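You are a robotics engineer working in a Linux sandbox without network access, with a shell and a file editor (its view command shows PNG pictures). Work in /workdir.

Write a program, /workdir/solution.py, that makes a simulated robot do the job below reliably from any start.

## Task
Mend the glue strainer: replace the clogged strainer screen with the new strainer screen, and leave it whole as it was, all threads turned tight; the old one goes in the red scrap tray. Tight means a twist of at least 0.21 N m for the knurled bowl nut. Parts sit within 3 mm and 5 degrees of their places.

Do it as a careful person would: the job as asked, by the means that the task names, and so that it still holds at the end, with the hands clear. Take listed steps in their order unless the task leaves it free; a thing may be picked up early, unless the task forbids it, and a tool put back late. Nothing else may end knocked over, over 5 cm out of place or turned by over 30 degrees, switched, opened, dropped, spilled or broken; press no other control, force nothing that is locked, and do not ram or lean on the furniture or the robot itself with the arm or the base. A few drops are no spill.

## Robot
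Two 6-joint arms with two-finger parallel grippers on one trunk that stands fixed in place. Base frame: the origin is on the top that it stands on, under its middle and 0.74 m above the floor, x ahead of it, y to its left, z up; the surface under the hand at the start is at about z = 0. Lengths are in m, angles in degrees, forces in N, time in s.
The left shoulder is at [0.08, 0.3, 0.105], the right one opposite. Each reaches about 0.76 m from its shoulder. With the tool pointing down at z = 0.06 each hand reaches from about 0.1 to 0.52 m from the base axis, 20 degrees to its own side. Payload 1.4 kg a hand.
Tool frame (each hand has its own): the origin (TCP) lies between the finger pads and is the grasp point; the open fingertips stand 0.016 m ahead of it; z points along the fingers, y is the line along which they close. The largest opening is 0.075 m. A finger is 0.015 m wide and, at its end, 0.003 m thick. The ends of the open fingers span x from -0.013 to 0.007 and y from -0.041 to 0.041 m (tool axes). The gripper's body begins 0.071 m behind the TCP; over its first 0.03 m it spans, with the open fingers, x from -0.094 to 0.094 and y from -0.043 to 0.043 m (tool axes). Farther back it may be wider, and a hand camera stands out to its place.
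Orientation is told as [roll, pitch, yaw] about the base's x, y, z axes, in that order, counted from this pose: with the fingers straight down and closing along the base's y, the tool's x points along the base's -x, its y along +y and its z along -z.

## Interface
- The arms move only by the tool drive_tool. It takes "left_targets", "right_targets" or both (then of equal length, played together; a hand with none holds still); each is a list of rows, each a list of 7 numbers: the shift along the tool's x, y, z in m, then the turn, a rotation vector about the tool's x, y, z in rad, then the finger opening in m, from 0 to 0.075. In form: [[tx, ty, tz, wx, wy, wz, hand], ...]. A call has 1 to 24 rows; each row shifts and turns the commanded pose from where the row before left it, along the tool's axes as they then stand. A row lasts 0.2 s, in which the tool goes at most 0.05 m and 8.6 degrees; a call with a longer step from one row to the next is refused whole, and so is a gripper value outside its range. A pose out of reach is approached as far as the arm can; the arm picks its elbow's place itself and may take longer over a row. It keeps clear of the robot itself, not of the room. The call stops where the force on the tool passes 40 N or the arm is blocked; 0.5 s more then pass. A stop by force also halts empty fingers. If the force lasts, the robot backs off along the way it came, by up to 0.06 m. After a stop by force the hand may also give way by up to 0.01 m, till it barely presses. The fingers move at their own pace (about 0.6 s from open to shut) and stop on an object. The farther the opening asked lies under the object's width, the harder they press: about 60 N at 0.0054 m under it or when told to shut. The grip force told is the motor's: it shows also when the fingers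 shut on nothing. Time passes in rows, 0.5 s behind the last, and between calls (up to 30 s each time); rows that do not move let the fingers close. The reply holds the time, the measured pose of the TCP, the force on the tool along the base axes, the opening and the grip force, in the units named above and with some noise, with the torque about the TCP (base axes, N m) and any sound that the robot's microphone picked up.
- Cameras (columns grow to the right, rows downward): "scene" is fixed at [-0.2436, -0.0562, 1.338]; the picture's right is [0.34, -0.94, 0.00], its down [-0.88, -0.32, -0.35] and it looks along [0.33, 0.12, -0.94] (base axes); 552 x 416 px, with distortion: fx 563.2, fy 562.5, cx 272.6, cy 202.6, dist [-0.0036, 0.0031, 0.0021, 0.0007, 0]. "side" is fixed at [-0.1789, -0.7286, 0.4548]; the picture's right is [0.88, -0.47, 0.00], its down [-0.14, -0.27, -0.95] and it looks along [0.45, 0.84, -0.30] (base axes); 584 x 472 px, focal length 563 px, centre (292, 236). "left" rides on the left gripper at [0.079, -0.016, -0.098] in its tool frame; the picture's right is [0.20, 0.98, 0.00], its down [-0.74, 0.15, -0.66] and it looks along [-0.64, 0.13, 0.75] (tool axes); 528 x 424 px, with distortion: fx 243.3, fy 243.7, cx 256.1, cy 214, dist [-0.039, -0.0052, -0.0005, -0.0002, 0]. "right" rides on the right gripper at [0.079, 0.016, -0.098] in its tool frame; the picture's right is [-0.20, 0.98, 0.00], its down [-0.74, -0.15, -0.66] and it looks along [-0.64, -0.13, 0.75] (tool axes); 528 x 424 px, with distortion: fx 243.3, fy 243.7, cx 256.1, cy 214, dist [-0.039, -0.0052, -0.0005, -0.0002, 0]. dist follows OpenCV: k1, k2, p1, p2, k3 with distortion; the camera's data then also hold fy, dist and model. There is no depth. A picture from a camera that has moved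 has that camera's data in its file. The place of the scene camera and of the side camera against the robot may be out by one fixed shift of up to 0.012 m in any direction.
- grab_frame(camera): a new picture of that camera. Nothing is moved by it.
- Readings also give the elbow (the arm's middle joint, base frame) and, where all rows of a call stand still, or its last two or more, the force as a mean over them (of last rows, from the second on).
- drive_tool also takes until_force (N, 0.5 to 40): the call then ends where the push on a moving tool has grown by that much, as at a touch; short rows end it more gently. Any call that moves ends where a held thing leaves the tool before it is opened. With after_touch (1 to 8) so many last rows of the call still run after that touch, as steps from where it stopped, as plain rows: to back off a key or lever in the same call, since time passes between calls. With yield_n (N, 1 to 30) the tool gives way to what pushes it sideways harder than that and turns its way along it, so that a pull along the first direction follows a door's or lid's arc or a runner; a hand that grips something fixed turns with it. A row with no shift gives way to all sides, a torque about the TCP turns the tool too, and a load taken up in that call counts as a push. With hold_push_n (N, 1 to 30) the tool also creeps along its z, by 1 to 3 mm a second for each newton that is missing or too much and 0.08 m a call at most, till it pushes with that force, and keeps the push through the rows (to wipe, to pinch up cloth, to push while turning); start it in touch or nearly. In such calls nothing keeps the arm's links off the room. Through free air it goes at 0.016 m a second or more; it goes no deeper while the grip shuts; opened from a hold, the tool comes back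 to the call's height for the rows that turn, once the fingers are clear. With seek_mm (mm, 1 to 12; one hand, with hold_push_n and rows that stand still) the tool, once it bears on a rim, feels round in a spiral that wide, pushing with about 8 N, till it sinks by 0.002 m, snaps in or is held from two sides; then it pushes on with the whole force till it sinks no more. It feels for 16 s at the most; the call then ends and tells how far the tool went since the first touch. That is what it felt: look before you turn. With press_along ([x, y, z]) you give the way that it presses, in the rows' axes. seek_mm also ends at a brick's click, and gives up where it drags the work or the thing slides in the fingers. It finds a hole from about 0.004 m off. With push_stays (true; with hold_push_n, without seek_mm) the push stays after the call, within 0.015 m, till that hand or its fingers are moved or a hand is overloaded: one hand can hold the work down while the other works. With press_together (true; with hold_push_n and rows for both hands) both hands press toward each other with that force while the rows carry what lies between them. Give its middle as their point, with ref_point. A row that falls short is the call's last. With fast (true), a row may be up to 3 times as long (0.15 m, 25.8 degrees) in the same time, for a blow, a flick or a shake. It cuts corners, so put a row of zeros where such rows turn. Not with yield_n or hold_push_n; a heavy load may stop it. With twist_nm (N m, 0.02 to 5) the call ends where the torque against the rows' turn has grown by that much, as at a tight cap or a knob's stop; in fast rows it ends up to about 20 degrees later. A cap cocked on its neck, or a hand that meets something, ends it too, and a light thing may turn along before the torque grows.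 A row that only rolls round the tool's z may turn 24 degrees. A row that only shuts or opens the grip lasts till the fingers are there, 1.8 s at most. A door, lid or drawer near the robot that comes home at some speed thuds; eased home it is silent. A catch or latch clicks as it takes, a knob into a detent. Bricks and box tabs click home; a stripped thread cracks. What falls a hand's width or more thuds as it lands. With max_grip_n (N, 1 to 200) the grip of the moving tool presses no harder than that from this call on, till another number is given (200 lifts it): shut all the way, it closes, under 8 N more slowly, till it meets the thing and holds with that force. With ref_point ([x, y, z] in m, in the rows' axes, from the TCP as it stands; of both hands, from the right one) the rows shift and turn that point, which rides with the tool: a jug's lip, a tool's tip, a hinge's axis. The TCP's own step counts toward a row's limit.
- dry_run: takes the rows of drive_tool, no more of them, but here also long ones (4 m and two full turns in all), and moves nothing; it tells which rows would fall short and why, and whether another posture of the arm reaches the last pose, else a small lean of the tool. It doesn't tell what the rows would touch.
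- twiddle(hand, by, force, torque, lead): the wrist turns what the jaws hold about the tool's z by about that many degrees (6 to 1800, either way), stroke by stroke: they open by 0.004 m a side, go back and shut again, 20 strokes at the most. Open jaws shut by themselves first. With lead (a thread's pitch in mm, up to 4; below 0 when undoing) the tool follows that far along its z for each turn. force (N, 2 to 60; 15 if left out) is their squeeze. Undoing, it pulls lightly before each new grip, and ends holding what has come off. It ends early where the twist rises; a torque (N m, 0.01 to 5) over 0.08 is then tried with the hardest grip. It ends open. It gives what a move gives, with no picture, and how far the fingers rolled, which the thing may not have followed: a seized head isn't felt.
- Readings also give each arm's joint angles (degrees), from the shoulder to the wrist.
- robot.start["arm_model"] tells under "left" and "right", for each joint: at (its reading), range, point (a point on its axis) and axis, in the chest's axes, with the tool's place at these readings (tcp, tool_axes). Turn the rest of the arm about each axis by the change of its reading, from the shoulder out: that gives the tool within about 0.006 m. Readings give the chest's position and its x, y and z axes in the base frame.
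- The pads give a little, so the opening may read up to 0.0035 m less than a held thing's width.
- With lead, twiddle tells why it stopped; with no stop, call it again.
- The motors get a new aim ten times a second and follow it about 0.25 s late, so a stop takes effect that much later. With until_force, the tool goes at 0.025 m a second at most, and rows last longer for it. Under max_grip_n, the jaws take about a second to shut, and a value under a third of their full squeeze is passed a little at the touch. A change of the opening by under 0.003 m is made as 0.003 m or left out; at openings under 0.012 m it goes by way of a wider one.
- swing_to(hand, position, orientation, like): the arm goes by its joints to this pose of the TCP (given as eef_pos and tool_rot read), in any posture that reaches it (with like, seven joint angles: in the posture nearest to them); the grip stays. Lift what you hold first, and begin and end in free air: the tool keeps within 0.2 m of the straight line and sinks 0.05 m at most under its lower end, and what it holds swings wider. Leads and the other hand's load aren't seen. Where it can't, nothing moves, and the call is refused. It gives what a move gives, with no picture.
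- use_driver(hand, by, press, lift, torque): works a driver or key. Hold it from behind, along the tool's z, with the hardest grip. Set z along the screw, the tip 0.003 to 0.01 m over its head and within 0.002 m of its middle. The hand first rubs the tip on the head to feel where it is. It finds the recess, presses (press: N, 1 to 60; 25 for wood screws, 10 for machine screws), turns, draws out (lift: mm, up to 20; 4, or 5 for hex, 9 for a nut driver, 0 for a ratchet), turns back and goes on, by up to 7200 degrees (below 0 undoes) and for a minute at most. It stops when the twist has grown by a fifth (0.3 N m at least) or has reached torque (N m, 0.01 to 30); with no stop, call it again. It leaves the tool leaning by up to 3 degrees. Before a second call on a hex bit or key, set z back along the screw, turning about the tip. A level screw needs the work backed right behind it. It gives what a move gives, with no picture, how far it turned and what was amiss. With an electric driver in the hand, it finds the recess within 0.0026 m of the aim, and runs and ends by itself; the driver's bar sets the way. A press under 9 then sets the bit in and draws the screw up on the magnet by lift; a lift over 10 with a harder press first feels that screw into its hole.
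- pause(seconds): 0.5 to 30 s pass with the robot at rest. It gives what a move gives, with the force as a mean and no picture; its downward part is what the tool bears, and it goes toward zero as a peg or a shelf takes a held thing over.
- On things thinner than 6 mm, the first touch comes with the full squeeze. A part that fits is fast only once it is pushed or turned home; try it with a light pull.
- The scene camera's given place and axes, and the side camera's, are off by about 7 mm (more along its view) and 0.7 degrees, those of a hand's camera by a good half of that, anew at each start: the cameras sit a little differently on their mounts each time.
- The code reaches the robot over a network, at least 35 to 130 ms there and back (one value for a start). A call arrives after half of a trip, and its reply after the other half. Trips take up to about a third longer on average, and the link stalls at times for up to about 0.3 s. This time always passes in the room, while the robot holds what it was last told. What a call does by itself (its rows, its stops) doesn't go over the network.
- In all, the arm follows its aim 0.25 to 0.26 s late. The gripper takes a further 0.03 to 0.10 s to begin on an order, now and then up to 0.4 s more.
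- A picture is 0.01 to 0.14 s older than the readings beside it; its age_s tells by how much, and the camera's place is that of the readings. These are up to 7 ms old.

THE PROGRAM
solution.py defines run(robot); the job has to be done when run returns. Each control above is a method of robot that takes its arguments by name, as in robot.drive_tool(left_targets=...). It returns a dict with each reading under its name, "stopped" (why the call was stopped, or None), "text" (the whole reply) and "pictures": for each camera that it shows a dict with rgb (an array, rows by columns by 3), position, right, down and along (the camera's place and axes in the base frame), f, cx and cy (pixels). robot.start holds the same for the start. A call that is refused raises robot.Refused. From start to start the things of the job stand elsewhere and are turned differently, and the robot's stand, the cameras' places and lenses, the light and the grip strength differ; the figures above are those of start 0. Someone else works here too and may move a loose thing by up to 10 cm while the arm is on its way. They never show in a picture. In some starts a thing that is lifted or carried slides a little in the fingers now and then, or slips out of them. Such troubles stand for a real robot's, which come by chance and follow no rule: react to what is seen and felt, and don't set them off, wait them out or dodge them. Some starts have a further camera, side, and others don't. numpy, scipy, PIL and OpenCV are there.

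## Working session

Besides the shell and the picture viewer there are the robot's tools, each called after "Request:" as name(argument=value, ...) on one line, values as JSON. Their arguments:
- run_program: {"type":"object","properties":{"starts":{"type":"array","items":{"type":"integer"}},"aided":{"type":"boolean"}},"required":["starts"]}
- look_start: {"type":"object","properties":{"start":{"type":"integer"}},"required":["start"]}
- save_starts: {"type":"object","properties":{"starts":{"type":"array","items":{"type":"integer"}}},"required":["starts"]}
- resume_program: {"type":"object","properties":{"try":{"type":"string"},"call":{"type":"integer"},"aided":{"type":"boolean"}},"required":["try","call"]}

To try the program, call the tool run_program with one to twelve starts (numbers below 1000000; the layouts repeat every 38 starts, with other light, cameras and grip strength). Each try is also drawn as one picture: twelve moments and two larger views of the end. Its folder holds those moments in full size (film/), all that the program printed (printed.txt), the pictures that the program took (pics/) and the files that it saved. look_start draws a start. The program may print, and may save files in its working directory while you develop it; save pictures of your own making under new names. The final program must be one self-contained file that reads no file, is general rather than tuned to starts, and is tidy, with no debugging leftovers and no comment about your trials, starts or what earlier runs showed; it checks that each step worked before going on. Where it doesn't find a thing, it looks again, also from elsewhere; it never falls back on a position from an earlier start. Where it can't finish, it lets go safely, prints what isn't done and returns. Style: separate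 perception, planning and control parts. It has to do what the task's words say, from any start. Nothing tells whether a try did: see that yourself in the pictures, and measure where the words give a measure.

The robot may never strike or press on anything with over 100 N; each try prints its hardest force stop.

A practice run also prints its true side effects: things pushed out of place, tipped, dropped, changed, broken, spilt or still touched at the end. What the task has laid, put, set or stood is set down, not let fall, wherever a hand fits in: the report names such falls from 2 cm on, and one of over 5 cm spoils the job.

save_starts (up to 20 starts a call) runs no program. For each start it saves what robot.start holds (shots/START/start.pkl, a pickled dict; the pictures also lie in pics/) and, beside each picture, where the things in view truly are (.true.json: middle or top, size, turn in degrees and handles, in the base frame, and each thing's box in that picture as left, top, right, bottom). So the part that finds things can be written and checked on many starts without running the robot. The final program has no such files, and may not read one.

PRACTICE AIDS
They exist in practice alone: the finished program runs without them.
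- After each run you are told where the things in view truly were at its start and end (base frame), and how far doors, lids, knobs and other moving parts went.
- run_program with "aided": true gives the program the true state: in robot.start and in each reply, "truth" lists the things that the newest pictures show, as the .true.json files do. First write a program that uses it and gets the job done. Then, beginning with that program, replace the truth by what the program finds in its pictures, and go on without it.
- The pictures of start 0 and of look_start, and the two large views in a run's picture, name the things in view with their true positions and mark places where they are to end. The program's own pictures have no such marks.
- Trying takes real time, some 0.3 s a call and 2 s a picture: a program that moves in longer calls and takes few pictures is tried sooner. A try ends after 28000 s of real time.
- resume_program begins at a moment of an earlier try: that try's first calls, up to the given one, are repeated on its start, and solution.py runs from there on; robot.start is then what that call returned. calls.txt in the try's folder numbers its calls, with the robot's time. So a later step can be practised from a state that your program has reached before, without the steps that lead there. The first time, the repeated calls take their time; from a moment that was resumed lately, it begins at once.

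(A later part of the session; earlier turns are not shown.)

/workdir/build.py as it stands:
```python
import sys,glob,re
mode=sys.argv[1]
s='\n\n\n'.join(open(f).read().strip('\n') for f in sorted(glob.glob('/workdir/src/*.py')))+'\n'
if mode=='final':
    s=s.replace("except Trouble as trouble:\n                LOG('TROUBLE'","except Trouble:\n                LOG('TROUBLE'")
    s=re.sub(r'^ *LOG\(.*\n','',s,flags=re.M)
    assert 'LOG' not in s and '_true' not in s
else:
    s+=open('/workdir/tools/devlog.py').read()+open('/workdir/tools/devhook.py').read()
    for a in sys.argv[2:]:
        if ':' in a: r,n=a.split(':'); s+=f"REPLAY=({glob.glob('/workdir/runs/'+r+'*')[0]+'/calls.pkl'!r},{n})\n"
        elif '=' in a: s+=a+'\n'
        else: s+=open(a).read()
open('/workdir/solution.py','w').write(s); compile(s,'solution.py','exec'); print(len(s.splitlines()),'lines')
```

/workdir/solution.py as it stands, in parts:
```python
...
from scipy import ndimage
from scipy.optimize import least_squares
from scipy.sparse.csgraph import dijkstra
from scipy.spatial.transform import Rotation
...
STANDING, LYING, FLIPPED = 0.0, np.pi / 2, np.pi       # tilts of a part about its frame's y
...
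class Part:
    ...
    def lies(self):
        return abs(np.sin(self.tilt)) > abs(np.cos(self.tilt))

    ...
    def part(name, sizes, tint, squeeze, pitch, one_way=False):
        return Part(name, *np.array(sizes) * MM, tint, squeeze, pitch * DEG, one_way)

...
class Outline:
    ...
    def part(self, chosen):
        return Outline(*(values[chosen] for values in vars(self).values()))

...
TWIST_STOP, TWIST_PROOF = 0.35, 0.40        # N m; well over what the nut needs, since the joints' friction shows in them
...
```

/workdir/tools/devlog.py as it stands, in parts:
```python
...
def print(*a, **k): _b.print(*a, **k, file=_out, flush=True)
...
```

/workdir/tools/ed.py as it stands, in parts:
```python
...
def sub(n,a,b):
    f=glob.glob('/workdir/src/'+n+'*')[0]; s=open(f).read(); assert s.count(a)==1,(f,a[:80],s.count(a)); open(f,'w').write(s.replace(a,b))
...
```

```bash
cd /workdir && cat src/30_planning.py src/40_control.py
```

```text
# ======================================================================================
# Planning
# ======================================================================================

GRIP_POINT = np.array([0, 0, 0.011])    # the place in the tool frame that goes on a part's axis
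JOINT_MARGIN, STRETCHED = 2.5 * DEG, 20 * DEG     # the latter is an angle of the elbow
FLOOR, MARGIN = 0.06, 0.03      # on its way, a hand keeps the margin to things and to a floor over the top
ENOUGH, AMPLE = 3 * MM, 20 * MM     # room to work in
PITCHES = np.arange(-50, 51, 5) * DEG
PUT_PITCHES = {STANDING: (-10 * DEG, 55 * DEG), LYING: (-38 * DEG, 38 * DEG)}
MOST_TIPPING = 17 * DEG     # a part let go this far from a way of resting falls into it
HEADINGS = np.arange(-130, 131, 10) * DEG       # from the way in which the arm reaches out


def tool_axes(heading, pitch):
    """Fingers down, leaning by `pitch` toward `heading` and closing level across it."""
    heading, pitch = np.broadcast_arrays(heading, pitch)
    return turn(heading[..., None] * UP) @ turn(pitch[..., None] * [0, -1, 0]) @ FINGERS_DOWN


def grip_of(part, pitch):
    """The pose of a part's frame in the tool frame when it is gripped with this lean."""
    axes = tool_axes(0.0, pitch)
    if part.lies():
        point = carry(part.shape(), np.outer([part.reach + 8.5 * MM], UP))[0]
    else:
        point = (part.reach + (FINGER_TIP - GRIP_POINT[2]) * np.cos(pitch) + 7 * MM * abs(np.sin(pitch))) * UP
    return inverse(pose(point - axes @ GRIP_POINT, axes))


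def pitch_of(in_hand):
    """The hand's lean when it holds a part's frame level."""
    return np.arctan2(in_hand[2, 0], -in_hand[2, 2])


def sees_stud(pitch, slack=1 * DEG):
    """Whether the hand's camera sees the stud below it when the hand leans so."""
    return -slack < pitch < 35 * DEG + slack


def tip_height(in_hand):
    """How high the fingertips are in a held part's frame."""
    return carry(inverse(in_hand), np.outer([FINGER_TIP], UP))[0, 2]


def is_firm(part, in_hand):
    """Whether a held part has not slid far toward the fingertips."""
    slid = tip_height(in_hand) - tip_height(grip_of(part, pitch_of(in_hand)))
    return slid < (part.height - part.reach) / 2


def retilted(part, in_hand, tilt):
    """The pose of a held part's frame in the tool frame, if the part is to be put down with another tilt."""
    return in_hand @ part.shape() @ inverse(part.tilted(tilt).shape())


def righter_tilt(part, in_hand, spare=0.0):
    """A tilt with which the hand can let go of its part so that it comes to rest nearer to standing, or None.

    The hand leans less than it could by `spare`.
    """
    for rest in [STANDING] if part.lies() else [LYING, -LYING] if part.tilt == FLIPPED else []:
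        pitch, (low, high) = pitch_of(retilted(part, in_hand, rest)), PUT_PITCHES[abs(rest)]
        short = pitch - np.clip(pitch, low + spare, high - spare)
        if abs(short) < MOST_TIPPING:
            return rest + short
    return None


def resting_tilt(tilt):
    return round(tilt / LYING) * LYING


def ways_to_grip(part, frame, bearing):
    """The headings from which a part can be gripped, each with the tilt that it has as seen that way."""
    if not part.lies():
        return [(part.tilt, bearing + HEADINGS)]
    ends = yaw_of(frame) + np.array([0, np.pi])
    return [(part.tilt, ends[:1 if part.one_way else 2]), (-part.tilt, ends[1 if part.one_way else 0:])]


def tool_for(place, heading, in_hand):
    """Tool poses that hold a part with its frame at `place`."""
    return level_pose(place[..., 0], place[..., 1], heading, place[..., 2]) @ inverse(in_hand)


class Space:
    """Where one arm is free to be, with a given opening and load, among given solids."""

    def __init__(self, model, solids, opening, load=np.empty((0, 4))):
        self.model, self.chain, self.solids = model, model.body, solids
        own = hand_spheres(model.side, opening)
        self.hand, self.bulk = np.vstack([own, load]), np.flatnonzero(own[:, 2] < -15 * MM)
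        self.radii = np.r_[self.hand[:, 3], 0.045, 0.042, 0.045, 0.045, 0.045, 0.055]

    def slack(self, q):
        """How far the joints are from their ends."""
        read = self.model.read_joints(np.nan_to_num(q))
        return np.minimum(read - self.chain.low, self.chain.high - read).min(-1) - JOINT_MARGIN

    def solve(self, tools, seed=None):
        """Joint angles for true tool poses; NaN where a joint would be near its end."""
        q = self.chain.solve(tools, seed)
        q[self.slack(q) < 0] = np.nan
        return q

    def gaps(self, q):
        """Clearance of postures (n, 6) to the floor, the arm itself and each solid: (n, 2 + solids)."""
        tool, points, _ = self.chain.skeleton(q)
        elbow, wrist = points[:, 2], points[:, 3]
        arm = [points[:, 4], wrist] + [elbow + (wrist - elbow) * u + 0.025 * UP for u in (0.75, 0.5, 0.25)]
        centres = np.concatenate([carry(tool, self.hand[:, :3]), np.stack(arm + [elbow], 1)], 1)
        hand, own = centres[:, :len(self.hand)], []
        for start, end, radius in [(points[:, 0] * [1, 1, 0], points[:, 0], 0.048),
                                   (points[:, 0], points[:, 1], 0.048), (points[:, 1], elbow, 0.038)]:
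            span, offsets = (end - start)[:, None], hand - start[:, None]
            along = np.clip((offsets * span).sum(-1) / (span ** 2).sum(-1), 0, 1)
            own.append(np.linalg.norm(offsets - along[..., None] * span, axis=-1) - radius - self.hand[:, 3])
        columns = [(centres[..., 2] - self.radii).min(1) - FLOOR, np.min(own, (0, 2))]
        columns += [(solid.distance(centres) - self.radii).min(1) for solid in self.solids]
        return np.stack(columns, 1)

    def room(self, tools):
        """The least room along each run of tool poses (..., m, 4, 4), with the fingers free to touch the top.

        Joints near their ends count as little room, a pose out of reach as -1.
        """
        q = self.solve(tools).reshape((-1,) + tools.shape[-3:-2] + (6,))
        reachable = np.isfinite(q).all((1, 2))
        result = np.full(len(q), -1.0)
        if reachable.any():
            q, bulk = q[reachable].reshape(-1, 6), self.hand[self.bulk]
            over_top = (carry(self.chain.forward(q), bulk[:, :3])[..., 2] - bulk[:, 3]).min(1)
            stretch = q[:, 2] - STRETCHED
            gaps = [self.gaps(q)[:, 1:].min(1), 2 * over_top, ENOUGH + 0.2 * self.slack(q), ENOUGH + 0.05 * stretch]
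            result[reachable] = np.min(gaps, 0).reshape(reachable.sum(), -1).min(1)
        return result.reshape(tools.shape[:-3])

    def is_free(self, start, end, margin):
        """Whether the straight way between two postures keeps the margin, or what its ends keep."""
        u = np.linspace(0, 1, int(np.abs(end - start).max() / (2 * DEG)) + 3)[:, None]
        gaps = self.gaps(start + (end - start) * u)
        first, last = np.minimum(gaps[0], margin), np.minimum(gaps[-1], margin)
        needed = np.minimum(first + (margin - first) * u, last + (margin - last) * (1 - u))
        return bool((gaps >= needed - 1.5 * MM).all())

    def stations(self, start, end, margin, count, random):
        """Free postures above and between two postures, to travel by."""
        u = random.choice([0.0, 1.0, 0.25, 0.5, 0.75], (count, 1), p=[0.3, 0.3, 0.1, 0.2, 0.1])
        steps = random.normal(size=(count, 6)) * [0.08, 0.08, 0.08, 0.1, 0.1, 0.6]
        steps[:, 2] = np.abs(steps[:, 2])
        steps *= random.uniform(0.2, 1.2, (count, 1))
        q = start + (end - start) * u
        tools = nudge(self.chain.forward(q), steps)
        outward = np.cross(unit(place_of(tools) - [*self.chain.base, 0]), UP)
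        tools = nudge(tools, np.c_[np.zeros((count, 3)), outward * steps[:, 2:3] * 3])
        q = self.solve(tools, q)
        q = q[np.isfinite(q).all(1)]
        return q[self.gaps(q).min(1) >= margin] if len(q) else q

    def search(self, nodes, margin, neighbours):
        """The shortest free way from nodes[0] to nodes[1] over the others, or None."""
        lengths = np.linalg.norm((nodes[:, None] - nodes) * [1.2, 1, 1, 0.7, 0.7, 0.4], axis=-1)
        near = lengths.argsort(1).argsort(1) <= neighbours
        lengths = np.where(near | near.T, lengths + 0.05, 0)
        checked = set()
        for _ in range(400):
            cost, before = dijkstra(lengths, indices=1, return_predecessors=True)
            if np.isinf(cost[0]):
                return None
            path = [0]
            while path[-1] != 1:
                path.append(before[path[-1]])
            for a, b in set(zip(path, path[1:])) - checked:
                if self.is_free(nodes[a], nodes[b], margin):
                    checked.add((a, b))
                else:
                    lengths[a, b] = lengths[b, a] = 0
            if checked.issuperset(zip(path, path[1:])):
                return nodes[path]
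        return None

    def route(self, start, end, margin):
        """Postures that lead from start to end with the margin kept, or None."""
        if self.is_free(start, end, margin):
            return np.array([start, end])
        random = np.random.default_rng(0)
        for count, neighbours in ((200, 20), (800, 12), (1500, 30)):
            stations = self.stations(start, end, margin, count, random)
            path = self.search(np.vstack([start, end, stations]), margin, neighbours)
            if path is not None:
                return self.search(np.vstack([start, end, path[1:-1]]), margin, len(path))
        return None


def opening_for(part, play=10 * MM):
    return min(2 * (part.radius + play), FULL_OPENING)


def hover_height(on_stud):
    """The height of a held part's frame before it goes down, or after it has come up."""
    return STUD_TOP + 12 * MM if on_stud else FLOOR + MARGIN


def clear_height(part, in_hand):
    """How far the open hand rises from its grip on a part till it is clear of the part and the floor."""
    return max(FLOOR + MARGIN, part.top() + 0.025) - tip_height(in_hand)


def upright_runs(places, headings, in_hand, top):
    """Tool poses (..., 3) that take a held part from places straight up to the height `top`."""
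    rises = np.multiply.outer(top - places[..., 2], [0, 0.35, 1])
    return tool_for(places[..., None, :] + rises[..., None] * UP, headings[..., None], in_hand)


def best_headings(space, places, in_hand, top, headings, askew=np.eye(4)):
    """For each place (n, 3), that of its headings (n, m) with most room to work there, and that room."""
    runs = upright_runs(places[:, None], headings, in_hand, top)
    room = space.room(runs if np.allclose(askew, np.eye(4)) else np.concatenate([runs, askew @ runs], -3))
    turned = wrap(headings - space.chain.bearing(places)[:, None])
    merit = np.minimum(room, MARGIN) - 0.2 * np.clip(room, ENOUGH, AMPLE) * turned ** 2
    best = np.arange(len(places)), merit.argmax(1)
    return headings[best], room[best]


def parking_place(space, places, part, in_hand, goal, next_foot):
    """Where a held part can wait: (place, heading), clear of all else and handy for the arm that takes it on.

    A part that lies is put across the way in which the arm reaches out: then the hand can lean to either end.
    """
    away, onward = (np.linalg.norm(places[:, :2] - foot, axis=1) for foot in (space.chain.base, next_foot))
    gaps = np.min([solid.distance(places + height * UP) for solid in space.solids for height in (0.01, 0.06)], 0)
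    gaps -= np.hypot(part.radius, part.height / 2 * part.lies())
    merit = (np.minimum(gaps, 0.12 if part.lies() or part.tilt == FLIPPED else 0.07) - 0.08 * np.linalg.norm(places - goal, axis=1)
             - np.maximum(onward - 0.39, 0) - np.maximum(0.19 - onward, 0))
    merit[(away < 0.19) | (away > 0.43) | (gaps < 0.015) | (places[:, 0] < 0.1)] = -np.inf
    order = np.argsort(-merit)[:np.isfinite(merit).sum()]
    turns = np.array([-100, -80, 80, 100]) * DEG if part.lies() else HEADINGS[1::3]
    for some in np.array_split(order, len(order) // 200 + 1) if len(order) else []:
        headings = space.chain.bearing(places[some])[:, None] + turns
        headings, room = best_headings(space, places[some], in_hand, hover_height(False), headings)
        best = (merit[some] + 3 * np.minimum(room, MARGIN)).argmax()
        if room[best] > 2 * ENOUGH:
            return places[some[best]], headings[best]
    return None


def stroke_headings(space, stud, nut, in_hand, middle):
    """The range of headings round `middle` in which the hand can turn the nut."""
    angles = middle + np.arange(-36, 37) * 5 * DEG
    runs = upright_runs(stud + nut.seat * UP, angles, in_hand, nut.seat + THREAD_PITCH * THREAD_TURNS + 4 * MM)
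    q = space.solve(runs)
    free = np.isfinite(q).all((1, 2)) & (space.gaps(np.nan_to_num(q[:, 0]))[:, 1:].min(1) > 15 * MM)
    low, high = (int(np.argmin(np.r_[side, False])) for side in (free[35::-1], free[37:]))
    while low + high > 36:
        low, high = (low - 1, high) if low > high else (low, high - 1)
    return angles[36 - low], angles[36 + high]


def viewpoints(space, points, margin, hiders=(), count=6000):
    """Postures in which the hand's camera has the points clear of the fingers, and the first one not hidden."""
    random = np.random.default_rng(0)
    places = np.c_[points[0, :2] + random.normal(0, 0.07, (count, 2)), random.uniform(0.11, 0.27, count)]
    headings = space.chain.bearing(places) + random.uniform(-100, 100, count) * DEG
    tools = pose(places, tool_axes(headings, random.uniform(0, 35, count) * DEG))
    cameras = tools @ space.model.true_mount()
    local = carry(inverse(cameras), points)
    right, down = local[..., 0] / local[..., 2], local[..., 1] / local[..., 2]
    framed = ((local[..., 2] > 0) & (np.abs(right) < 0.6) & (down > -0.72) & (down < -0.1)).all(1)
    chosen = [i for i in np.flatnonzero(framed)[:1000] if not blocked(place_of(cameras[i]), points[0], hiders)]
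    q = space.solve(tools[chosen]) if chosen else np.empty((0, 6))
    q = q[np.isfinite(q).all(1)]
    gaps = space.gaps(q) if len(q) else np.empty((0, 3))
    return q[(gaps[:, :2].min(1) > MARGIN) & (gaps[:, 2:].min(1) > margin)]


def resting_posture(space):
    """A posture high up and out to the arm's own side."""
    bearings = np.arange(30, 91, 10) * DEG * np.sign(space.chain.base[1])
    places = np.c_[space.chain.base + 0.24 * np.c_[np.cos(bearings), np.sin(bearings)], 0 * bearings + 0.18]
    q = space.chain.solve(pose(places, tool_axes(bearings, 20 * DEG)))
    room = np.minimum(space.gaps(q)[:, 2:].min(1), 0.09)
    return q[(room - 0.01 * np.abs(np.abs(bearings) - 60 * DEG)).argmax()]
# ======================================================================================
# Control
# ======================================================================================

ROWS_PER_CALL = 24
MOST_LEAD = np.repeat([8 * MM, 2.5 * DEG], 3)      # a tool that lags by more is held back by something


class Arm:
    """Moves one arm. Poses given and returned are true ones, as far as its model knows."""

    def __init__(self, robot, side):
        self.robot, self.side, self.model = robot, side, ArmModel(robot.start, side)
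        self.chain = self.model.chain
        self.take_reading(robot.start)
        self.aim = self.chain.forward(self.read)    # the commanded pose, as the motors see it
        self.lead = np.zeros(6)                     # the nudge by which the command has to lead here
        self.jaws = FULL_OPENING                    # the commanded opening
        self.load, self.in_hand = None, None        # the held part and its pose in the tool frame
        self.at_rest = self.read                    # its posture while the other arm works

    def value(self, name):
        return np.array(self.reading[f"{self.side}_{name}"])

    def opening(self):
        return float(self.value("opening"))

    def take_reading(self, reading):
        self.reading, self.read = reading, np.array(reading[f"{self.side}_joint angles"])[Chain.JOINTS] * DEG
        axes = Rotation.from_euler("xyz", self.value("tool_rot"), degrees=True).as_matrix()
        self.take_pose(pose(self.value("eef_pos"), axes @ FINGERS_DOWN))

    def wake(self, reading):
        """Take over an arm that was left to itself, and has sunk a little."""
        self.take_reading(reading)
        self.aim = self.chain.forward(self.read)

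    def take_pose(self, read_pose):
        q = self.chain.solve(read_pose, self.read)
        self.read = q if np.isfinite(q).all() else self.read

    def joints(self):
        return self.model.true_joints(self.read)

    def tool(self):
        return self.model.body.forward(self.joints())

    def load_frame(self):
        return self.tool() @ self.in_hand

    def holds(self, part):
        return abs(self.opening() - 2 * part.radius) < 4.5 * MM

    def aims_for(self, tools):
        """What the motors have to read for the tool to be truly at these poses."""
        q = self.model.body.solve(tools, self.joints())
        if not np.isfinite(q).all():
            raise Trouble("a pose is out of reach")
        return self.chain.forward(self.model.read_joints(q))

    def rows_to(self, aims):
        """Rows, none too long, that lead through the aims; with each, where it ends once it is rounded."""
        here = self.aim
        for aim in aims:
            whole = step_between(here, aim)
            count = int(max(np.linalg.norm(whole[:3]) / 0.045, np.linalg.norm(whole[3:]) / (8.4 * DEG))) + 1
            for goal in nudge(here, np.outer(np.arange(1, count + 1) / count, whole)):
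                change = inverse(here) @ goal
                step = np.round(np.r_[place_of(change), turn_vector(change[:3, :3])], 4)
                here = here @ pose(step[:3], turn(step[3:]))
                yield [*step.tolist(), self.jaws], here

    def send(self, aims, **options):
        """Send the motors through the aims. Returns why they did not go all the way, or None."""
        rows, ends = zip(*self.rows_to(aims))
        for first in range(0, len(rows), ROWS_PER_CALL):
            call = slice(first, first + ROWS_PER_CALL)
            try:
                self.take_reading(self.robot.drive_tool(**{f"{self.side}_targets": list(rows[call])}, **options))
            except self.robot.Refused as refusal:
                return str(refusal)
            hindrance = self.reading["stopped"] or next((key for key in self.reading if "out of reach" in key), None)
            self.aim = ends[call][-1]
            if hindrance:
                self.aim, self.lead = self.chain.forward(self.read), np.zeros(6)
                return hindrance
        return None

    def drive(self, aims, **options):
        hindrance = self.send(aims, **options)
        if hindrance:
            raise Trouble(f"the {self.side} arm was held up: {hindrance}")

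    def follow(self, postures):
        """Travel through free air along a route of joint angles."""
        fine = np.vstack([np.linspace(a, b, 60) for a, b in zip(postures, postures[1:])])
        aims = self.chain.forward(self.model.read_joints(fine))
        steps = step_between(aims[:-1], aims[1:])
        rows = np.max([np.linalg.norm(steps[:, :3], axis=1) / 0.025,
                       np.linalg.norm(steps[:, 3:], axis=1) / (6 * DEG),
                       np.abs(np.diff(fine, axis=0)).max(1) / (7 * DEG)], 0)
        clock = np.r_[0, np.cumsum(rows)]
        ticks = np.r_[np.linspace(0, clock[-1], int(clock[-1]) + 2)[1:], clock[-1]]
        q = np.stack([np.interp(ticks, clock, angles) for angles in fine.T], 1)
        self.lead = np.zeros(6)
        self.drive(self.chain.forward(self.model.read_joints(q)))

    def slide(self, tool, pace=0.012):
        """Go straight to a pose, by at most `pace` a row."""
        step = step_between(self.aim, nudge(self.aims_for(tool), self.lead))
        count = int(max(np.linalg.norm(step[:3]) / pace, np.linalg.norm(step[3:]) / (6 * DEG))) + 1
        self.drive(nudge(self.aim, np.outer(np.r_[1:count + 1, count] / count, step)))

    def close_in(self, tool, pace=0.006):
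        """Slide to a pose, making up for how far the soft joints now lag."""
        self.lead = np.clip(step_between(self.chain.forward(self.read), self.aim), -MOST_LEAD, MOST_LEAD)
        self.slide(tool, pace)

    def sweep(self, tools, **options):
        """Go through poses, one a row. Returns why the arm stopped early, or None."""
        return self.send(nudge(self.aims_for(tools), self.lead), **options)

    def settle(self, tool, within=0.8 * MM, tries=3):
        for _ in range(tries):
            miss = step_between(self.tool(), tool)
            if np.linalg.norm(miss[:3]) < within and np.linalg.norm(miss[3:]) < 0.6 * DEG:
                return
            self.close_in(tool)

    def twist(self, angle):
        """Turn the command about the upright. Returns the torque that the hand then feels about it."""
        self.drive([nudge(self.aim, [0, 0, 0, 0, 0, angle])] * 3)
        return self.value("torque")[2]

    def set_jaws(self, opening, force=None):
        self.jaws = round(float(min(opening, FULL_OPENING)), 4)
        self.drive([self.aim], **({"max_grip_n": force} if force else {}))


class Cameras:
    """Takes pictures and says truly from where."""

    def __init__(self, robot, arms):
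        self.robot, self.arms, self.errors = robot, arms, {}
        self.fixed_names = [name for name in ("scene", "side") if name in robot.start["pictures"]]

    def robot_solids(self, viewer=None):
        return [solid for arm in self.arms
                for solid in arm_capsules(arm.model.body, arm.joints(), arm is not viewer) + [foot_plate(arm.chain)]]

    def fixed(self, name, picture=None):
        """A fixed camera's picture, without the arms."""
        view = View(picture or self.robot.grab_frame(camera=name)["pictures"][name])
        arms = [arm_capsules(arm.model.body, arm.joints()) for arm in self.arms]
        if name not in self.errors:
            self.errors[name] = camera_error(view, [arm.chain for arm in self.arms], sum(arms, MAST[1:]))
        view.frame, view.robot = self.errors[name] @ view.given, self.robot_solids()
        for _, *links in arms:
            for link in links:
                view.leave_out(replace(link, pad=0.7 * link.pad).corners())
        return view

    def bare(self, arm):
        view = View(self.robot.grab_frame(camera=arm.side)["pictures"][arm.side])
        arm.take_pose(view.given @ inverse(arm.model.mount))
        return view

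    def hand(self, arm):
        """A hand's picture, without the fingers."""
        view = self.bare(arm)
        view.frame = arm.model.true_mount()
        for corners in finger_corners(arm.side, arm.opening()):
            view.leave_out(corners[[2, 3, 4, 5, 6]])
            view.leave_out(corners[[0, 1, 2, 6]])
        view.frame, view.height_doubt, view.robot = arm.model.camera(arm.read), 2.5 * MM, self.robot_solids(arm)
        return view
```

```bash
cd /workdir && cat tools/ed.py && python - <<'EOF'
import sys; sys.path.insert(0,'tools')
from ed import *
sub('30','''    merit = (np.minimum(gaps, 0.12 if part.lies() or part.tilt == FLIPPED else 0.07) - 0.08 * np.linalg.norm(places - goal, axis=1)
''','''    wanted_gap = 0.07 if part.tilt == STANDING else 0.12
    merit = (np.minimum(gaps, wanted_gap) - 0.08 * np.linalg.norm(places - goal, axis=1)
''')
EOF
python build.py final; awk 'length>120{print FILENAME":"FNR": "$0}' solution.py
cat > tools/unused.py <<'EOF'
import ast,re,collections
s=open('/workdir/solution.py').read(); t=ast.parse(s)
words=collections.Counter(re.findall(r'[A-Za-z_]\w*',s))
for n in ast.walk(t):
    if isinstance(n,(ast.FunctionDef,ast.ClassDef)) and words[n.name]<2 and not n.name.startswith('__'): print('unused def',n.name)
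    if isinstance(n,ast.Name) and isinstance(n.ctx,ast.Store) and words[n.id]<2 and n.id!='_': print('unused name',n.id,n.lineno)
    if isinstance(n,ast.FunctionDef):
        loads={m.id for m in ast.walk(n) if isinstance(m,ast.Name) and isinstance(m.ctx,ast.Load)}
        for m in ast.walk(n):
            if isinstance(m,ast.Name) and isinstance(m.ctx,ast.Store) and m.id not in loads and m.id!='_': print('unused local',n.name,m.id,m.lineno)
        for a in n.args.args:
            if a.arg not in loads and a.arg not in('self','_'): print('unused arg',n.name,a.arg)
    if isinstance(n,ast.alias) and words[(n.asname or n.name).split('.')[-1]]<2: print('unused import',n.name)
EOF
python tools/unused.py
```

```text
import glob
def sub(n,a,b):
    f=glob.glob('/workdir/src/'+n+'*')[0]; s=open(f).read(); assert s.count(a)==1,(f,a[:80],s.count(a)); open(f,'w').write(s.replace(a,b))
def between(n,a,b,new):
    """Replace from the start of a up to the start of b."""
    f=glob.glob('/workdir/src/'+n+'*')[0]; s=open(f).read(); assert s.count(a)==1,(f,a[:80],s.count(a))
    i=s.index(a); j=len(s) if b is None else s.index(b,i+1); open(f,'w').write(s[:i]+new+s[j:])
2497 lines
solution.py:1760: TWIST_STOP, TWIST_PROOF = 0.35, 0.40        # N m; well over what the nut needs, since the joints' friction shows in them
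unused import least_squares
```

```bash
cd /workdir && python - <<'EOF'
import sys; sys.path.insert(0,'tools')
from ed import *
sub('50',"TWIST_STOP, TWIST_PROOF = 0.35, 0.40        # N m; well over what the nut needs, since the joints' friction shows in them","TWIST_STOP, TWIST_PROOF = 0.35, 0.40    # N m; well over what the nut needs, as the joints' friction shows in them")
sub('00',"from scipy.optimize import least_squares\n","")
EOF
grep -l least_squares tools/*.py /tmp/*.py | head; python build.py final && python tools/unused.py && grep -n "except Trouble" -A2 solution.py | head -20; cp solution.py old/final_a.py
```

```text
tools/fingerfit.py
tools/kinfit.py
/tmp/kin.py
/tmp/lf.py
2496 lines
2467:            except Trouble:
2468-                self.setbacks, self.stack_is_sure = self.setbacks + 1, False
2469-                if self.setbacks > MOST_SETBACKS:
--
2489:        except Trouble as trouble:
2490-            print(f"Stopped: {trouble}. Not done:", "; ".join(self.undone()))
2491-        finally:
```

Request:
run_program(starts=[38,39,45,48,49,51,53,55,56,57,58,68])

```text
start 38: the program ran to its end; ended at 804 s after 437 calls; force stops 0; side effects: none; picture: runs/022_start38/film.png
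truly, at the start (base frame, m): new strainer screen middle [0.151, 0.245, 0.031], turned -19.0 degrees; blue screen retainer middle [0.17, 0.15, 0.11], turned -90.0 degrees; clear strainer bowl middle [0.17, 0.15, 0.083], turned -90.0 degrees; red sealing collar middle [0.17, 0.15, 0.128], turned -90.0 degrees; knurled bowl nut middle [0.17, 0.15, 0.142], turned -90.0 degrees; clogged strainer screen middle [0.17, 0.15, 0.073], turned -90.0 degrees; red scrap tray inside top [0.2, -0.16, 0.004], turned -90.0 degrees; leaflet middle [0.486, 0.083, 0.133], turned -95.0 degrees; red scrap tray middle [0.2, -0.16, 0.015], turned -90.0 degrees; ink cartridge middle [0.77, 0.05, 0.098], turned -90.0 degrees
truly, at the end (base frame, m): new strainer screen middle [0.17, 0.15, 0.073], turned -33.0 degrees; blue screen retainer middle [0.17, 0.151, 0.11], turned -89.0 degrees; clear strainer bowl middle [0.17, 0.15, 0.083], turned -133.0 degrees; red sealing collar middle [0.17, 0.15, 0.129], turned -80.0 degrees; knurled bowl nut middle [0.17, 0.15, 0.142], turned 45.0 degrees; clogged strainer screen middle [0.201, -0.163, 0.035], turned -99.0 degrees; red scrap tray inside top [0.2, -0.16, 0.004], turned -90.0 degrees; red scrap tray middle [0.2, -0.16, 0.015], turned -90.0 degrees
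Done: the strainer has its new screen and is tight; the old screen is in the tray.

start 39: the program ran to its end; ended at 771 s after 415 calls; force stops 0; side effects: none; picture: runs/022_start39/film.png
truly, at the start (base frame, m): new strainer screen middle [0.226, 0.272, 0.031], turned -30.0 degrees; blue screen retainer middle [0.17, 0.15, 0.11], turned -90.0 degrees; clear strainer bowl middle [0.17, 0.15, 0.083], turned -90.0 degrees; red sealing collar middle [0.17, 0.15, 0.128], turned -90.0 degrees; knurled bowl nut middle [0.17, 0.15, 0.142], turned -90.0 degrees; clogged strainer screen middle [0.17, 0.15, 0.073], turned -90.0 degrees; red scrap tray inside top [0.2, -0.16, 0.004], turned -90.0 degrees; leaflet middle [0.437, 0.137, 0.133], turned -84.0 degrees; red scrap tray middle [0.2, -0.16, 0.015], turned -90.0 degrees
truly, at the end (base frame, m): new strainer screen middle [0.17, 0.15, 0.073], turned -100.0 degrees; blue screen retainer middle [0.17, 0.15, 0.11], turned -108.0 degrees; clear strainer bowl middle [0.17, 0.149, 0.083], turned -91.0 degrees; red sealing collar middle [0.17, 0.151, 0.129], turned -87.0 degrees; knurled bowl nut middle [0.17, 0.15, 0.142], turned -11.0 degrees; clogged strainer screen middle [0.204, -0.17, 0.035], turned -111.0 degrees; red scrap tray inside top [0.2, -0.16, 0.004], turned -90.0 degrees; red scrap tray middle [0.2, -0.16, 0.015], turned -90.0 degrees
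Done: the strainer has its new screen and is tight; the old screen is in the tray.

start 45: the program ran to its end; ended at 724 s after 400 calls; force stops 0; side effects: none; picture: runs/022_start45/film.png
truly, at the start (base frame, m): new strainer screen middle [0.234, 0.027, 0.031], turned -125.0 degrees; blue screen retainer middle [0.17, 0.15, 0.11], turned -90.0 degrees; clear strainer bowl middle [0.17, 0.15, 0.083], turned -90.0 degrees; red sealing collar middle [0.17, 0.15, 0.128], turned -90.0 degrees; knurled bowl nut middle [0.17, 0.15, 0.142], turned -90.0 degrees; clogged strainer screen middle [0.17, 0.15, 0.073], turned -90.0 degrees; red scrap tray inside top [0.2, -0.16, 0.004], turned -90.0 degrees; leaflet middle [0.434, 0.258, 0.133], turned -82.0 degrees; red scrap tray middle [0.2, -0.16, 0.015], turned -90.0 degrees
truly, at the end (base frame, m): new strainer screen middle [0.17, 0.15, 0.073], turned -122.0 degrees; blue screen retainer middle [0.17, 0.151, 0.11], turned -141.0 degrees; clear strainer bowl middle [0.17, 0.15, 0.083], turned -89.0 degrees; red sealing collar middle [0.17, 0.15, 0.129], turned -88.0 degrees; knurled bowl nut middle [0.17, 0.15, 0.142], turned 47.0 degrees; clogged strainer screen middle [0.2, -0.165, 0.035], turned -119.0 degrees; red scrap tray inside top [0.2, -0.16, 0.004], turned -90.0 degrees; leaflet middle [0.434, 0.258, 0.133], turned -82.0 degrees; red scrap tray middle [0.2, -0.16, 0.015], turned -90.0 degrees
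Done: the strainer has its new screen and is tight; the old screen is in the tray.

start 48: the program ran to its end; ended at 745 s after 387 calls; force stops 0; side effects: none; picture: runs/022_start48/film.png
truly, at the start (base frame, m): new strainer screen middle [0.261, 0.133, 0.031], turned 5.0 degrees; blue screen retainer middle [0.17, 0.15, 0.11], turned -90.0 degrees; clear strainer bowl middle [0.17, 0.15, 0.083], turned -90.0 degrees; red sealing collar middle [0.17, 0.15, 0.128], turned -90.0 degrees; knurled bowl nut middle [0.17, 0.15, 0.142], turned -90.0 degrees; clogged strainer screen middle [0.17, 0.15, 0.073], turned -90.0 degrees; red scrap tray inside top [0.175, -0.033, 0.004], turned 73.0 degrees; leaflet middle [0.498, 0.162, 0.133], turned -89.0 degrees; red scrap tray middle [0.175, -0.033, 0.015], turned 73.0 degrees; ink cartridge middle [0.77, 0.05, 0.098], turned -90.0 degrees
truly, at the end (base frame, m): new strainer screen middle [0.17, 0.151, 0.073], turned -1.0 degrees; blue screen retainer middle [0.17, 0.151, 0.11], turned -91.0 degrees; clear strainer bowl middle [0.17, 0.15, 0.083], turned -83.0 degrees; red sealing collar middle [0.17, 0.15, 0.129], turned -87.0 degrees; knurled bowl nut middle [0.17, 0.15, 0.142], turned -13.0 degrees; clogged strainer screen middle [0.178, -0.036, 0.035], turned -96.0 degrees; red scrap tray inside top [0.175, -0.033, 0.004], turned 73.0 degrees
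Done: the strainer has its new screen and is tight; the old screen is in the tray.

start 49: the program ran to its end; ended at 735 s after 411 calls; force stops 0; side effects: none; picture: runs/022_start49/film.png
truly, at the start (base frame, m): new strainer screen middle [0.203, 0.054, 0.031], turned 163.0 degrees; blue screen retainer middle [0.17, 0.15, 0.11], turned -90.0 degrees; clear strainer bowl middle [0.17, 0.15, 0.083], turned -90.0 degrees; red sealing collar middle [0.17, 0.15, 0.128], turned -90.0 degrees; knurled bowl nut middle [0.17, 0.15, 0.142], turned -90.0 degrees; clogged strainer screen middle [0.17, 0.15, 0.073], turned -90.0 degrees; red scrap tray inside top [0.2, -0.16, 0.004], turned -90.0 degrees; leaflet middle [0.41, 0.151, 0.133], turned -105.0 degrees; red scrap tray middle [0.2, -0.16, 0.015], turned -90.0 degrees
truly, at the end (base frame, m): new strainer screen middle [0.171, 0.15, 0.073], turned -169.0 degrees; blue screen retainer middle [0.17, 0.15, 0.11], turned -84.0 degrees; clear strainer bowl middle [0.171, 0.15, 0.083], turned -94.0 degrees; red sealing collar middle [0.17, 0.15, 0.129], turned -87.0 degrees; knurled bowl nut middle [0.17, 0.15, 0.142], turned -24.0 degrees; clogged strainer screen middle [0.203, -0.162, 0.035], turned -100.0 degrees; red scrap tray inside top [0.2, -0.16, 0.004], turned -90.0 degrees; red scrap tray middle [0.2, -0.16, 0.015], turned -90.0 degrees; leaflet middle [0.41, 0.151, 0.133], turned -105.0 degrees
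Done: the strainer has its new screen and is tight; the old screen is in the tray.

start 51: the program ran to its end; ended at 719 s after 415 calls; force stops 0; side effects: none; picture: runs/022_start51/film.png
truly, at the start (base frame, m): new strainer screen middle [0.235, 0.062, 0.031], turned -63.0 degrees; blue screen retainer middle [0.17, 0.15, 0.11], turned -90.0 degrees; clear strainer bowl middle [0.17, 0.15, 0.083], turned -90.0 degrees; red sealing collar middle [0.17, 0.15, 0.128], turned -90.0 degrees; knurled bowl nut middle [0.17, 0.15, 0.142], turned -90.0 degrees; clogged strainer screen middle [0.17, 0.15, 0.073], turned -90.0 degrees; red scrap tray inside top [0.2, -0.16, 0.004], turned -90.0 degrees; leaflet middle [0.473, 0.199, 0.133], turned -99.0 degrees; red scrap tray middle [0.2, -0.16, 0.015], turned -90.0 degrees
truly, at the end (base frame, m): new strainer screen middle [0.17, 0.15, 0.073], turned -74.0 degrees; blue screen retainer middle [0.171, 0.15, 0.11], turned -82.0 degrees; clear strainer bowl middle [0.171, 0.15, 0.083], turned -82.0 degrees; red sealing collar middle [0.17, 0.15, 0.129], turned -87.0 degrees; knurled bowl nut middle [0.17, 0.15, 0.142], turned -91.0 degrees; clogged strainer screen middle [0.201, -0.165, 0.035], turned -110.0 degrees; red scrap tray inside top [0.2, -0.16, 0.004], turned -90.0 degrees; red scrap tray middle [0.2, -0.16, 0.015], turned -90.0 degrees; leaflet middle [0.473, 0.199, 0.133], turned -99.0 degrees
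Done: the strainer has its new screen and is tight; the old screen is in the tray.

start 53: the program ran to its end; ended at 756 s after 395 calls; force stops 0; side effects: none; picture: runs/022_start53/film.png
truly, at the start (base frame, m): new strainer screen middle [0.072, 0.112, 0.031], turned -26.0 degrees; blue screen retainer middle [0.17, 0.15, 0.11], turned -90.0 degrees; clear strainer bowl middle [0.17, 0.15, 0.083], turned -90.0 degrees; red sealing collar middle [0.17, 0.15, 0.128], turned -90.0 degrees; knurled bowl nut middle [0.17, 0.15, 0.142], turned -90.0 degrees; clogged strainer screen middle [0.17, 0.15, 0.073], turned -90.0 degrees; red scrap tray inside top [0.163, -0.086, 0.004], turned -121.0 degrees; leaflet middle [0.41, 0.071, 0.133], turned -79.0 degrees; red scrap tray middle [0.163, -0.086, 0.015], turned -121.0 degrees
truly, at the end (base frame, m): new strainer screen middle [0.17, 0.149, 0.073], turned -14.0 degrees; blue screen retainer middle [0.171, 0.15, 0.11], turned -90.0 degrees; clear strainer bowl middle [0.17, 0.15, 0.083], turned -83.0 degrees; red sealing collar middle [0.17, 0.15, 0.129], turned -91.0 degrees; knurled bowl nut middle [0.17, 0.15, 0.142], turned -10.0 degrees; clogged strainer screen middle [0.163, -0.091, 0.035], turned -123.0 degrees; red scrap tray inside top [0.163, -0.086, 0.004], turned -121.0 degrees
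Done: the strainer has its new screen and is tight; the old screen is in the tray.

start 55: the program ran to its end; ended at 700 s after 365 calls; force stops 0; side effects: none; picture: runs/022_start55/film.png
truly, at the start (base frame, m): new strainer screen middle [0.079, -0.034, 0.031], turned -81.0 degrees; blue screen retainer middle [0.17, 0.05, 0.11], turned -90.0 degrees; clear strainer bowl middle [0.17, 0.05, 0.083], turned -90.0 degrees; red sealing collar middle [0.17, 0.05, 0.128], turned -90.0 degrees; knurled bowl nut middle [0.17, 0.05, 0.142], turned -90.0 degrees; clogged strainer screen middle [0.17, 0.05, 0.073], turned -90.0 degrees; red scrap tray inside top [0.208, -0.093, 0.004], turned 144.0 degrees; leaflet middle [0.473, -0.022, 0.133], turned -85.0 degrees; red scrap tray middle [0.208, -0.093, 0.015], turned 144.0 degrees
truly, at the end (base frame, m): new strainer screen middle [0.17, 0.049, 0.073], turned -149.0 degrees; blue screen retainer middle [0.17, 0.05, 0.11], turned -91.0 degrees; clear strainer bowl middle [0.17, 0.05, 0.083], turned -130.0 degrees; red sealing collar middle [0.171, 0.05, 0.128], turned -100.0 degrees; knurled bowl nut middle [0.17, 0.05, 0.142], turned -65.0 degrees; clogged strainer screen middle [0.207, -0.095, 0.035], turned -131.0 degrees; red scrap tray inside top [0.208, -0.093, 0.004], turned 144.0 degrees
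Done: the strainer has its new screen and is tight; the old screen is in the tray.

start 56: the program ran to its end; ended at 806 s after 413 calls; force stops 0; side effects: none; picture: runs/022_start56/film.png
truly, at the start (base frame, m): new strainer screen middle [0.199, -0.025, 0.031], turned -138.0 degrees; blue screen retainer middle [0.17, 0.15, 0.11], turned -90.0 degrees; clear strainer bowl middle [0.17, 0.15, 0.083], turned -90.0 degrees; red sealing collar middle [0.17, 0.15, 0.128], turned -90.0 degrees; knurled bowl nut middle [0.17, 0.15, 0.142], turned -90.0 degrees; clogged strainer screen middle [0.17, 0.15, 0.073], turned -90.0 degrees; red scrap tray inside top [0.2, -0.16, 0.004], turned -90.0 degrees; red scrap tray middle [0.2, -0.16, 0.015], turned -90.0 degrees; leaflet middle [0.399, 0.176, 0.133], turned -77.0 degrees
truly, at the end (base frame, m): new strainer screen middle [0.171, 0.15, 0.073], turned -116.0 degrees; blue screen retainer middle [0.17, 0.15, 0.11], turned -115.0 degrees; clear strainer bowl middle [0.17, 0.15, 0.083], turned -82.0 degrees; red sealing collar middle [0.17, 0.15, 0.129], turned -90.0 degrees; knurled bowl nut middle [0.17, 0.15, 0.142], turned 56.0 degrees; clogged strainer screen middle [0.204, -0.168, 0.035], turned -110.0 degrees; red scrap tray inside top [0.2, -0.16, 0.004], turned -90.0 degrees; red scrap tray middle [0.2, -0.16, 0.015], turned -90.0 degrees; leaflet middle [0.399, 0.176, 0.133], turned -77.0 degrees
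Done: the strainer has its new screen and is tight; the old screen is in the tray.

start 57: the program ran to its end; ended at 747 s after 402 calls; force stops 0; side effects: none; picture: runs/022_start57/film.png
truly, at the start (base frame, m): new strainer screen middle [0.106, 0.062, 0.031], turned 49.0 degrees; blue screen retainer middle [0.17, 0.15, 0.11], turned -90.0 degrees; clear strainer bowl middle [0.17, 0.15, 0.083], turned -90.0 degrees; red sealing collar middle [0.17, 0.15, 0.128], turned -90.0 degrees; knurled bowl nut middle [0.17, 0.15, 0.142], turned -90.0 degrees; clogged strainer screen middle [0.17, 0.15, 0.073], turned -90.0 degrees; red scrap tray inside top [0.2, -0.16, 0.004], turned -90.0 degrees; leaflet middle [0.431, 0.2, 0.133], turned -102.0 degrees; red scrap tray middle [0.2, -0.16, 0.015], turned -90.0 degrees
truly, at the end (base frame, m): new strainer screen middle [0.17, 0.149, 0.073], turned 85.0 degrees; blue screen retainer middle [0.169, 0.15, 0.11], turned -132.0 degrees; clear strainer bowl middle [0.17, 0.15, 0.083], turned -102.0 degrees; red sealing collar middle [0.17, 0.15, 0.129], turned -148.0 degrees; knurled bowl nut middle [0.17, 0.15, 0.142], turned -76.0 degrees; clogged strainer screen middle [0.205, -0.17, 0.035], turned -114.0 degrees; red scrap tray inside top [0.2, -0.16, 0.004], turned -90.0 degrees; red scrap tray middle [0.2, -0.16, 0.015], turned -90.0 degrees; leaflet middle [0.431, 0.2, 0.133], turned -102.0 degrees
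Done: the strainer has its new screen and is tight; the old screen is in the tray.

start 58: the program ran to its end; ended at 754 s after 390 calls; force stops 0; side effects: none; picture: runs/022_start58/film.png
truly, at the start (base frame, m): new strainer screen middle [0.099, -0.122, 0.031], turned -78.0 degrees; blue screen retainer middle [0.17, -0.05, 0.11], turned -90.0 degrees; clear strainer bowl middle [0.17, -0.05, 0.083], turned -90.0 degrees; red sealing collar middle [0.17, -0.05, 0.128], turned -90.0 degrees; knurled bowl nut middle [0.17, -0.05, 0.142], turned -90.0 degrees; clogged strainer screen middle [0.17, -0.05, 0.073], turned -90.0 degrees; red scrap tray inside top [0.2, -0.36, 0.004], turned -90.0 degrees; red scrap tray middle [0.2, -0.36, 0.015], turned -90.0 degrees; leaflet middle [0.359, -0.004, 0.133], turned -78.0 degrees; ink cartridge middle [0.77, -0.2, 0.098], turned -90.0 degrees; ink cartridge middle [0.77, -0.15, 0.098], turned -90.0 degrees
truly, at the end (base frame, m): new strainer screen middle [0.17, -0.05, 0.073], turned -59.0 degrees; blue screen retainer middle [0.17, -0.05, 0.11], turned -88.0 degrees; clear strainer bowl middle [0.17, -0.05, 0.083], turned -85.0 degrees; red sealing collar middle [0.17, -0.05, 0.128], turned -90.0 degrees; knurled bowl nut middle [0.17, -0.05, 0.142], turned -37.0 degrees; clogged strainer screen middle [0.201, -0.36, 0.035], turned -131.0 degrees; red scrap tray inside top [0.2, -0.36, 0.004], turned -90.0 degrees; red scrap tray middle [0.2, -0.36, 0.015], turned -90.0 degrees
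Done: the strainer has its new screen and is tight; the old screen is in the tray.

start 68: the program ran to its end; ended at 805 s after 430 calls; force stops 0; side effects: none; picture: runs/022_start68/film.png
truly, at the start (base frame, m): new strainer screen middle [0.168, 0.033, 0.031], turned 148.0 degrees; blue screen retainer middle [0.17, 0.15, 0.11], turned -90.0 degrees; clear strainer bowl middle [0.17, 0.15, 0.083], turned -90.0 degrees; red sealing collar middle [0.17, 0.15, 0.128], turned -90.0 degrees; knurled bowl nut middle [0.17, 0.15, 0.142], turned -90.0 degrees; clogged strainer screen middle [0.17, 0.15, 0.073], turned -90.0 degrees; red scrap tray inside top [0.2, -0.16, 0.004], turned -90.0 degrees; leaflet middle [0.453, 0.099, 0.133], turned -77.0 degrees; red scrap tray middle [0.2, -0.16, 0.015], turned -90.0 degrees
truly, at the end (base frame, m): new strainer screen middle [0.17, 0.15, 0.073], turned 172.0 degrees; blue screen retainer middle [0.17, 0.15, 0.11], turned -60.0 degrees; clear strainer bowl middle [0.17, 0.149, 0.083], turned -93.0 degrees; red sealing collar middle [0.169, 0.15, 0.129], turned -80.0 degrees; knurled bowl nut middle [0.17, 0.15, 0.142], turned 12.0 degrees; clogged strainer screen middle [0.203, -0.163, 0.035], turned -101.0 degrees; red scrap tray inside top [0.2, -0.16, 0.004], turned -90.0 degrees; red scrap tray middle [0.2, -0.16, 0.015], turned -90.0 degrees
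Done: the strainer has its new screen and is tight; the old screen is in the tray.
```

```bash
cd /workdir && for d in runs/021_start*; do echo == $d; grep -E " (screw|tight) " $d/out.txt | sed -E 's/tool .* M /M /; s/\| load.*(stop)/\1/; s/\| load.*//' | awk '{printf "%s | ", $0} END{print ""}' | sed -E 's/[0-9]+ +[0-9.]+ +[0-9]+ //g; s/M \[[-0-9.]+, [-0-9.]+, ([-0-9.]+)\]/\1/g; s/op [0-9.]+//g; s/screw turns//g; s/stop None//g' | cut -c1-420; done; grep -il "crack" runs/02*/out.txt runs/022*/calls.txt | head
```

```text
== runs/021_start12
 5.8333 0.07   |  5.4306 0.05   |  5.0301 0.05   |  4.6288 0.1   |  4.2278 0.09   |  3.8268 0.05   |  3.426 0.08   |  3.0252 0.1   |  2.6248 0.06   |  2.2243 0.1   |  1.8227 0.09   |  1.4214 0.0   |  1.0209 0.08   |  0.621 0.09   |  0.2209 0.04   |  -0.1801 -0.08  stopped in row 12 (left hand): the torque grew by the amount asked; the commanded pose is now the measured one | tight 0.42   | 
== runs/021_start14
 5.8056 0.03   |  5.375 0.07   |  4.9465 0.04   |  4.5181 0.08   |  4.0894 0.09   |  3.6604 0.03   |  3.2317 0.11   |  2.8036 0.11   |  2.3754 0.06   |  1.947 0.04   |  1.5189 0.0   |  1.0908 0.11   |  0.6626 0.07   |  0.2345 0.02   |  -0.1931 -0.09  stopped in row 13 (left hand): the torque grew by the amount asked; the commanded pose is now the measured one | tight 0.41   | 
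== runs/021_start2
 5.8056 0.1   |  5.3472 0.07   |  4.8906 0.07   |  4.4349 0.1   |  3.979 0.1   |  3.5229 0.12   |  3.0665 0.07   |  2.61 0.05   |  2.1539 0.1   |  1.6972 0.02   |  1.2408 0.09   |  0.7838 0.01   |  0.3282 0.09   |  -0.1285 -0.09  stopped in row 17 (left hand): the torque grew by the amount asked; the commanded pose is now the measured one | tight 0.49   | 
== runs/021_start23
 5.8056 0.1   |  5.3056 0.07   |  4.8075 0.07   |  4.3093 0.05   |  3.8115 0.11   |  3.3139 0.06   |  2.8155 0.1   |  2.3179 0.08   |  1.8209 0.08   |  1.3227 0.07   |  0.8243 0.08   |  0.3257 0.07   |  -0.1722 -0.09  stopped in row 17 (left hand): the torque grew by the amount asked; the commanded pose is now the measured one | tight 0.53   | 
== runs/021_start24
 5.8056 0.07   |  5.3056 0.07   |  4.8063 0.08   |  4.3079 0.04   |  3.8094 0.08   |  3.3118 0.08   |  2.8134 0.11   |  2.3138 0.06   |  1.8142 0.08   |  1.3152 0.07   |  0.8168 0.06   |  0.3175 0.07   |  -0.1812 -0.06  stopped in row 19 (left hand): the torque grew by the amount asked; the commanded pose is now the measured one | tight 0.46   | 
== runs/021_start25
 5.8333 0.08   |  5.4306 0.05   |  5.0284 0.04   |  4.6268 0.03   |  4.2247 0.07   |  3.8234 0.05   |  3.4221 0.05   |  3.0208 0.08   |  2.6206 0.1   |  2.217 0.06   |  1.8157 0.05   |  1.4142 0.11   |  1.0125 0.07   |  0.6109 0.05   |  0.2094 0.1   |  -0.1922 -0.15  stopped in row 11 (left hand): the torque grew by the amount asked; the commanded pose is now the measured one | tight 0.53   | 
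== runs/021_start26
 5.8056 0.12   |  5.3056 0.1   |  4.8066 0.1   |  4.3086 0.08   |  3.8096 0.07   |  3.3116 0.1   |  2.8143 0.09   |  2.3174 0.12   |  1.8196 0.13   |  1.322 0.07   |  0.8242 0.09   |  0.3262 0.11   |  -0.1727 -0.03  stopped in row 18 (left hand): the torque grew by the amount asked; the commanded pose is now the measured one | tight 0.42   | 
== runs/021_start28
 5.8056 0.11   |  5.3056 0.09   |  4.8085 -0.01   |  4.3098 0.03   |  3.8125 0.03   |  3.3149 0.06   |  2.8176 0.05   |  2.3206 0.05   |  1.8227 0.09   |  1.3246 0.1   |  0.8264 0.12   |  0.328 0.11   |  -0.1701 -0.1  stopped in row 17 (left hand): the torque grew by the amount asked; the commanded pose is now the measured one | tight 0.41   | 
== runs/021_start3
 5.8333 -0.01   |  5.4306 0.07   |  5.0293 0.07   |  4.6289 0.07   |  4.2302 0.11   |  3.8309 0.07   |  3.43 0.11   |  3.0288 0.05   |  2.6282 0.05   |  2.2281 0.05   |  1.8285 0.07   |  1.429 0.05   |  1.0294 0.03   |  0.6302 0.07   |  0.2301 0.06   |  -0.1692 -0.03  stopped in row 12 (left hand): the torque grew by the amount asked; the commanded pose is now the measured one | tight 0.46   | 
== runs/021_start4
 5.8056 0.12   |  5.3194 0.08   |  4.8358 0.06   |  4.3522 0.12   |  3.868 0.11   |  3.3846 0.02   |  2.9012 0.07   |  2.4173 0.07   |  1.9339 0.09   |  1.4498 0.11   |  0.9655 0.02   |  0.4808 0.01   |  -0.0031 -0.2  stopped in row 23 (left hand): the torque grew by the amount asked; the commanded pose is now the measured one | tight 0.45   | 
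== runs/021_start5
 5.875 0.1   |  5.4167 0.06   |  4.9607 0.1   |  4.5045 0.07   |  4.0491 0.06   |  3.5926 0.1   |  3.137 0.07   |  2.6805 0.06   |  2.2254 0.09   |  1.7689 0.05   |  1.3132 0.05   |  0.857 0.07   |  0.4019 0.11   |  -0.0543 -0.05  stopped in row 20 (left hand): the torque grew by the amount asked; the commanded pose is now the measured one | tight 0.49   | 
== runs/021_start6
 5.8056 0.09   |  5.3056 0.05   |  4.8071 0.1   |  4.309 0.08   |  3.8109 0.12   |  3.3136 0.09   |  2.8166 0.08   |  2.3198 0.07   |  1.8228 0.06   |  1.3261 0.06   |  0.8288 0.09   |  0.3321 0.07   |  -0.1649 -0.19  stopped in row 17 (right hand): the torque grew by the amount asked; the commanded pose is now the measured one | tight 0.51   | 
```

```bash
cd /workdir && cat tools/devlog.py; tail -12 runs/022_start68/calls.txt | cut -c1-260; cat runs/022_start68/printed.txt
```

```text
import builtins as _b, pickle as _pk
_out = open('out.txt', 'w')
def print(*a, **k): _b.print(*a, **k, file=_out, flush=True)
class _Rec:
    """Logs every call; can replay the first calls of an earlier log."""
    def __init__(s, robot, replay=None):
        s._r = robot; s.Refused = robot.Refused; s.start = robot.start; s._f = open('calls.pkl', 'wb'); s._replay = []
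        if replay:
            L = []
            with open(replay[0], 'rb') as f:
                try:
                    while True: L.append(_pk.load(f))
                except EOFError: pass
            s.start = L[0][2]; s._replay = L[1:replay[1] + 1]
        s.n = 0; s.t = 0; s.truth = {}; s._note(('start', {}, s.start))
    def _note(s, e):
        _pk.dump(e, s._f); s._f.flush()
        if isinstance(e[2], dict):
            s.t = e[2].get('t', s.t)
            for t in e[2].get('truth', []): s.truth[t['name']] = t
    def __getattr__(s, name):
        def call(**kw):
            s.n += 1
            if s._replay:
                e = s._replay.pop(0); assert e[0] == name, ('replay diverged', s.n, e[0], name); r = e[2]
            else:
                try: r = getattr(s._r, name)(**kw)
                except s.Refused as x: r = str(x)
            s._note((name, kw, r))
            if isinstance(r, str): raise s.Refused(r)
            return r
        return call
419 786.5 s drive_tool
420 788.0 s drive_tool
421 789.0 s drive_tool
422 790.3 s drive_tool
423 791.5 s drive_tool
424 792.7 s drive_tool
425 793.9 s drive_tool
426 795.0 s drive_tool
427 798.0 s drive_tool
428 803.6 s drive_tool
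429 803.7 s grab_frame
430 804.9 s drive_tool
Done: the strainer has its new screen and is tight; the old screen is in the tray.
```

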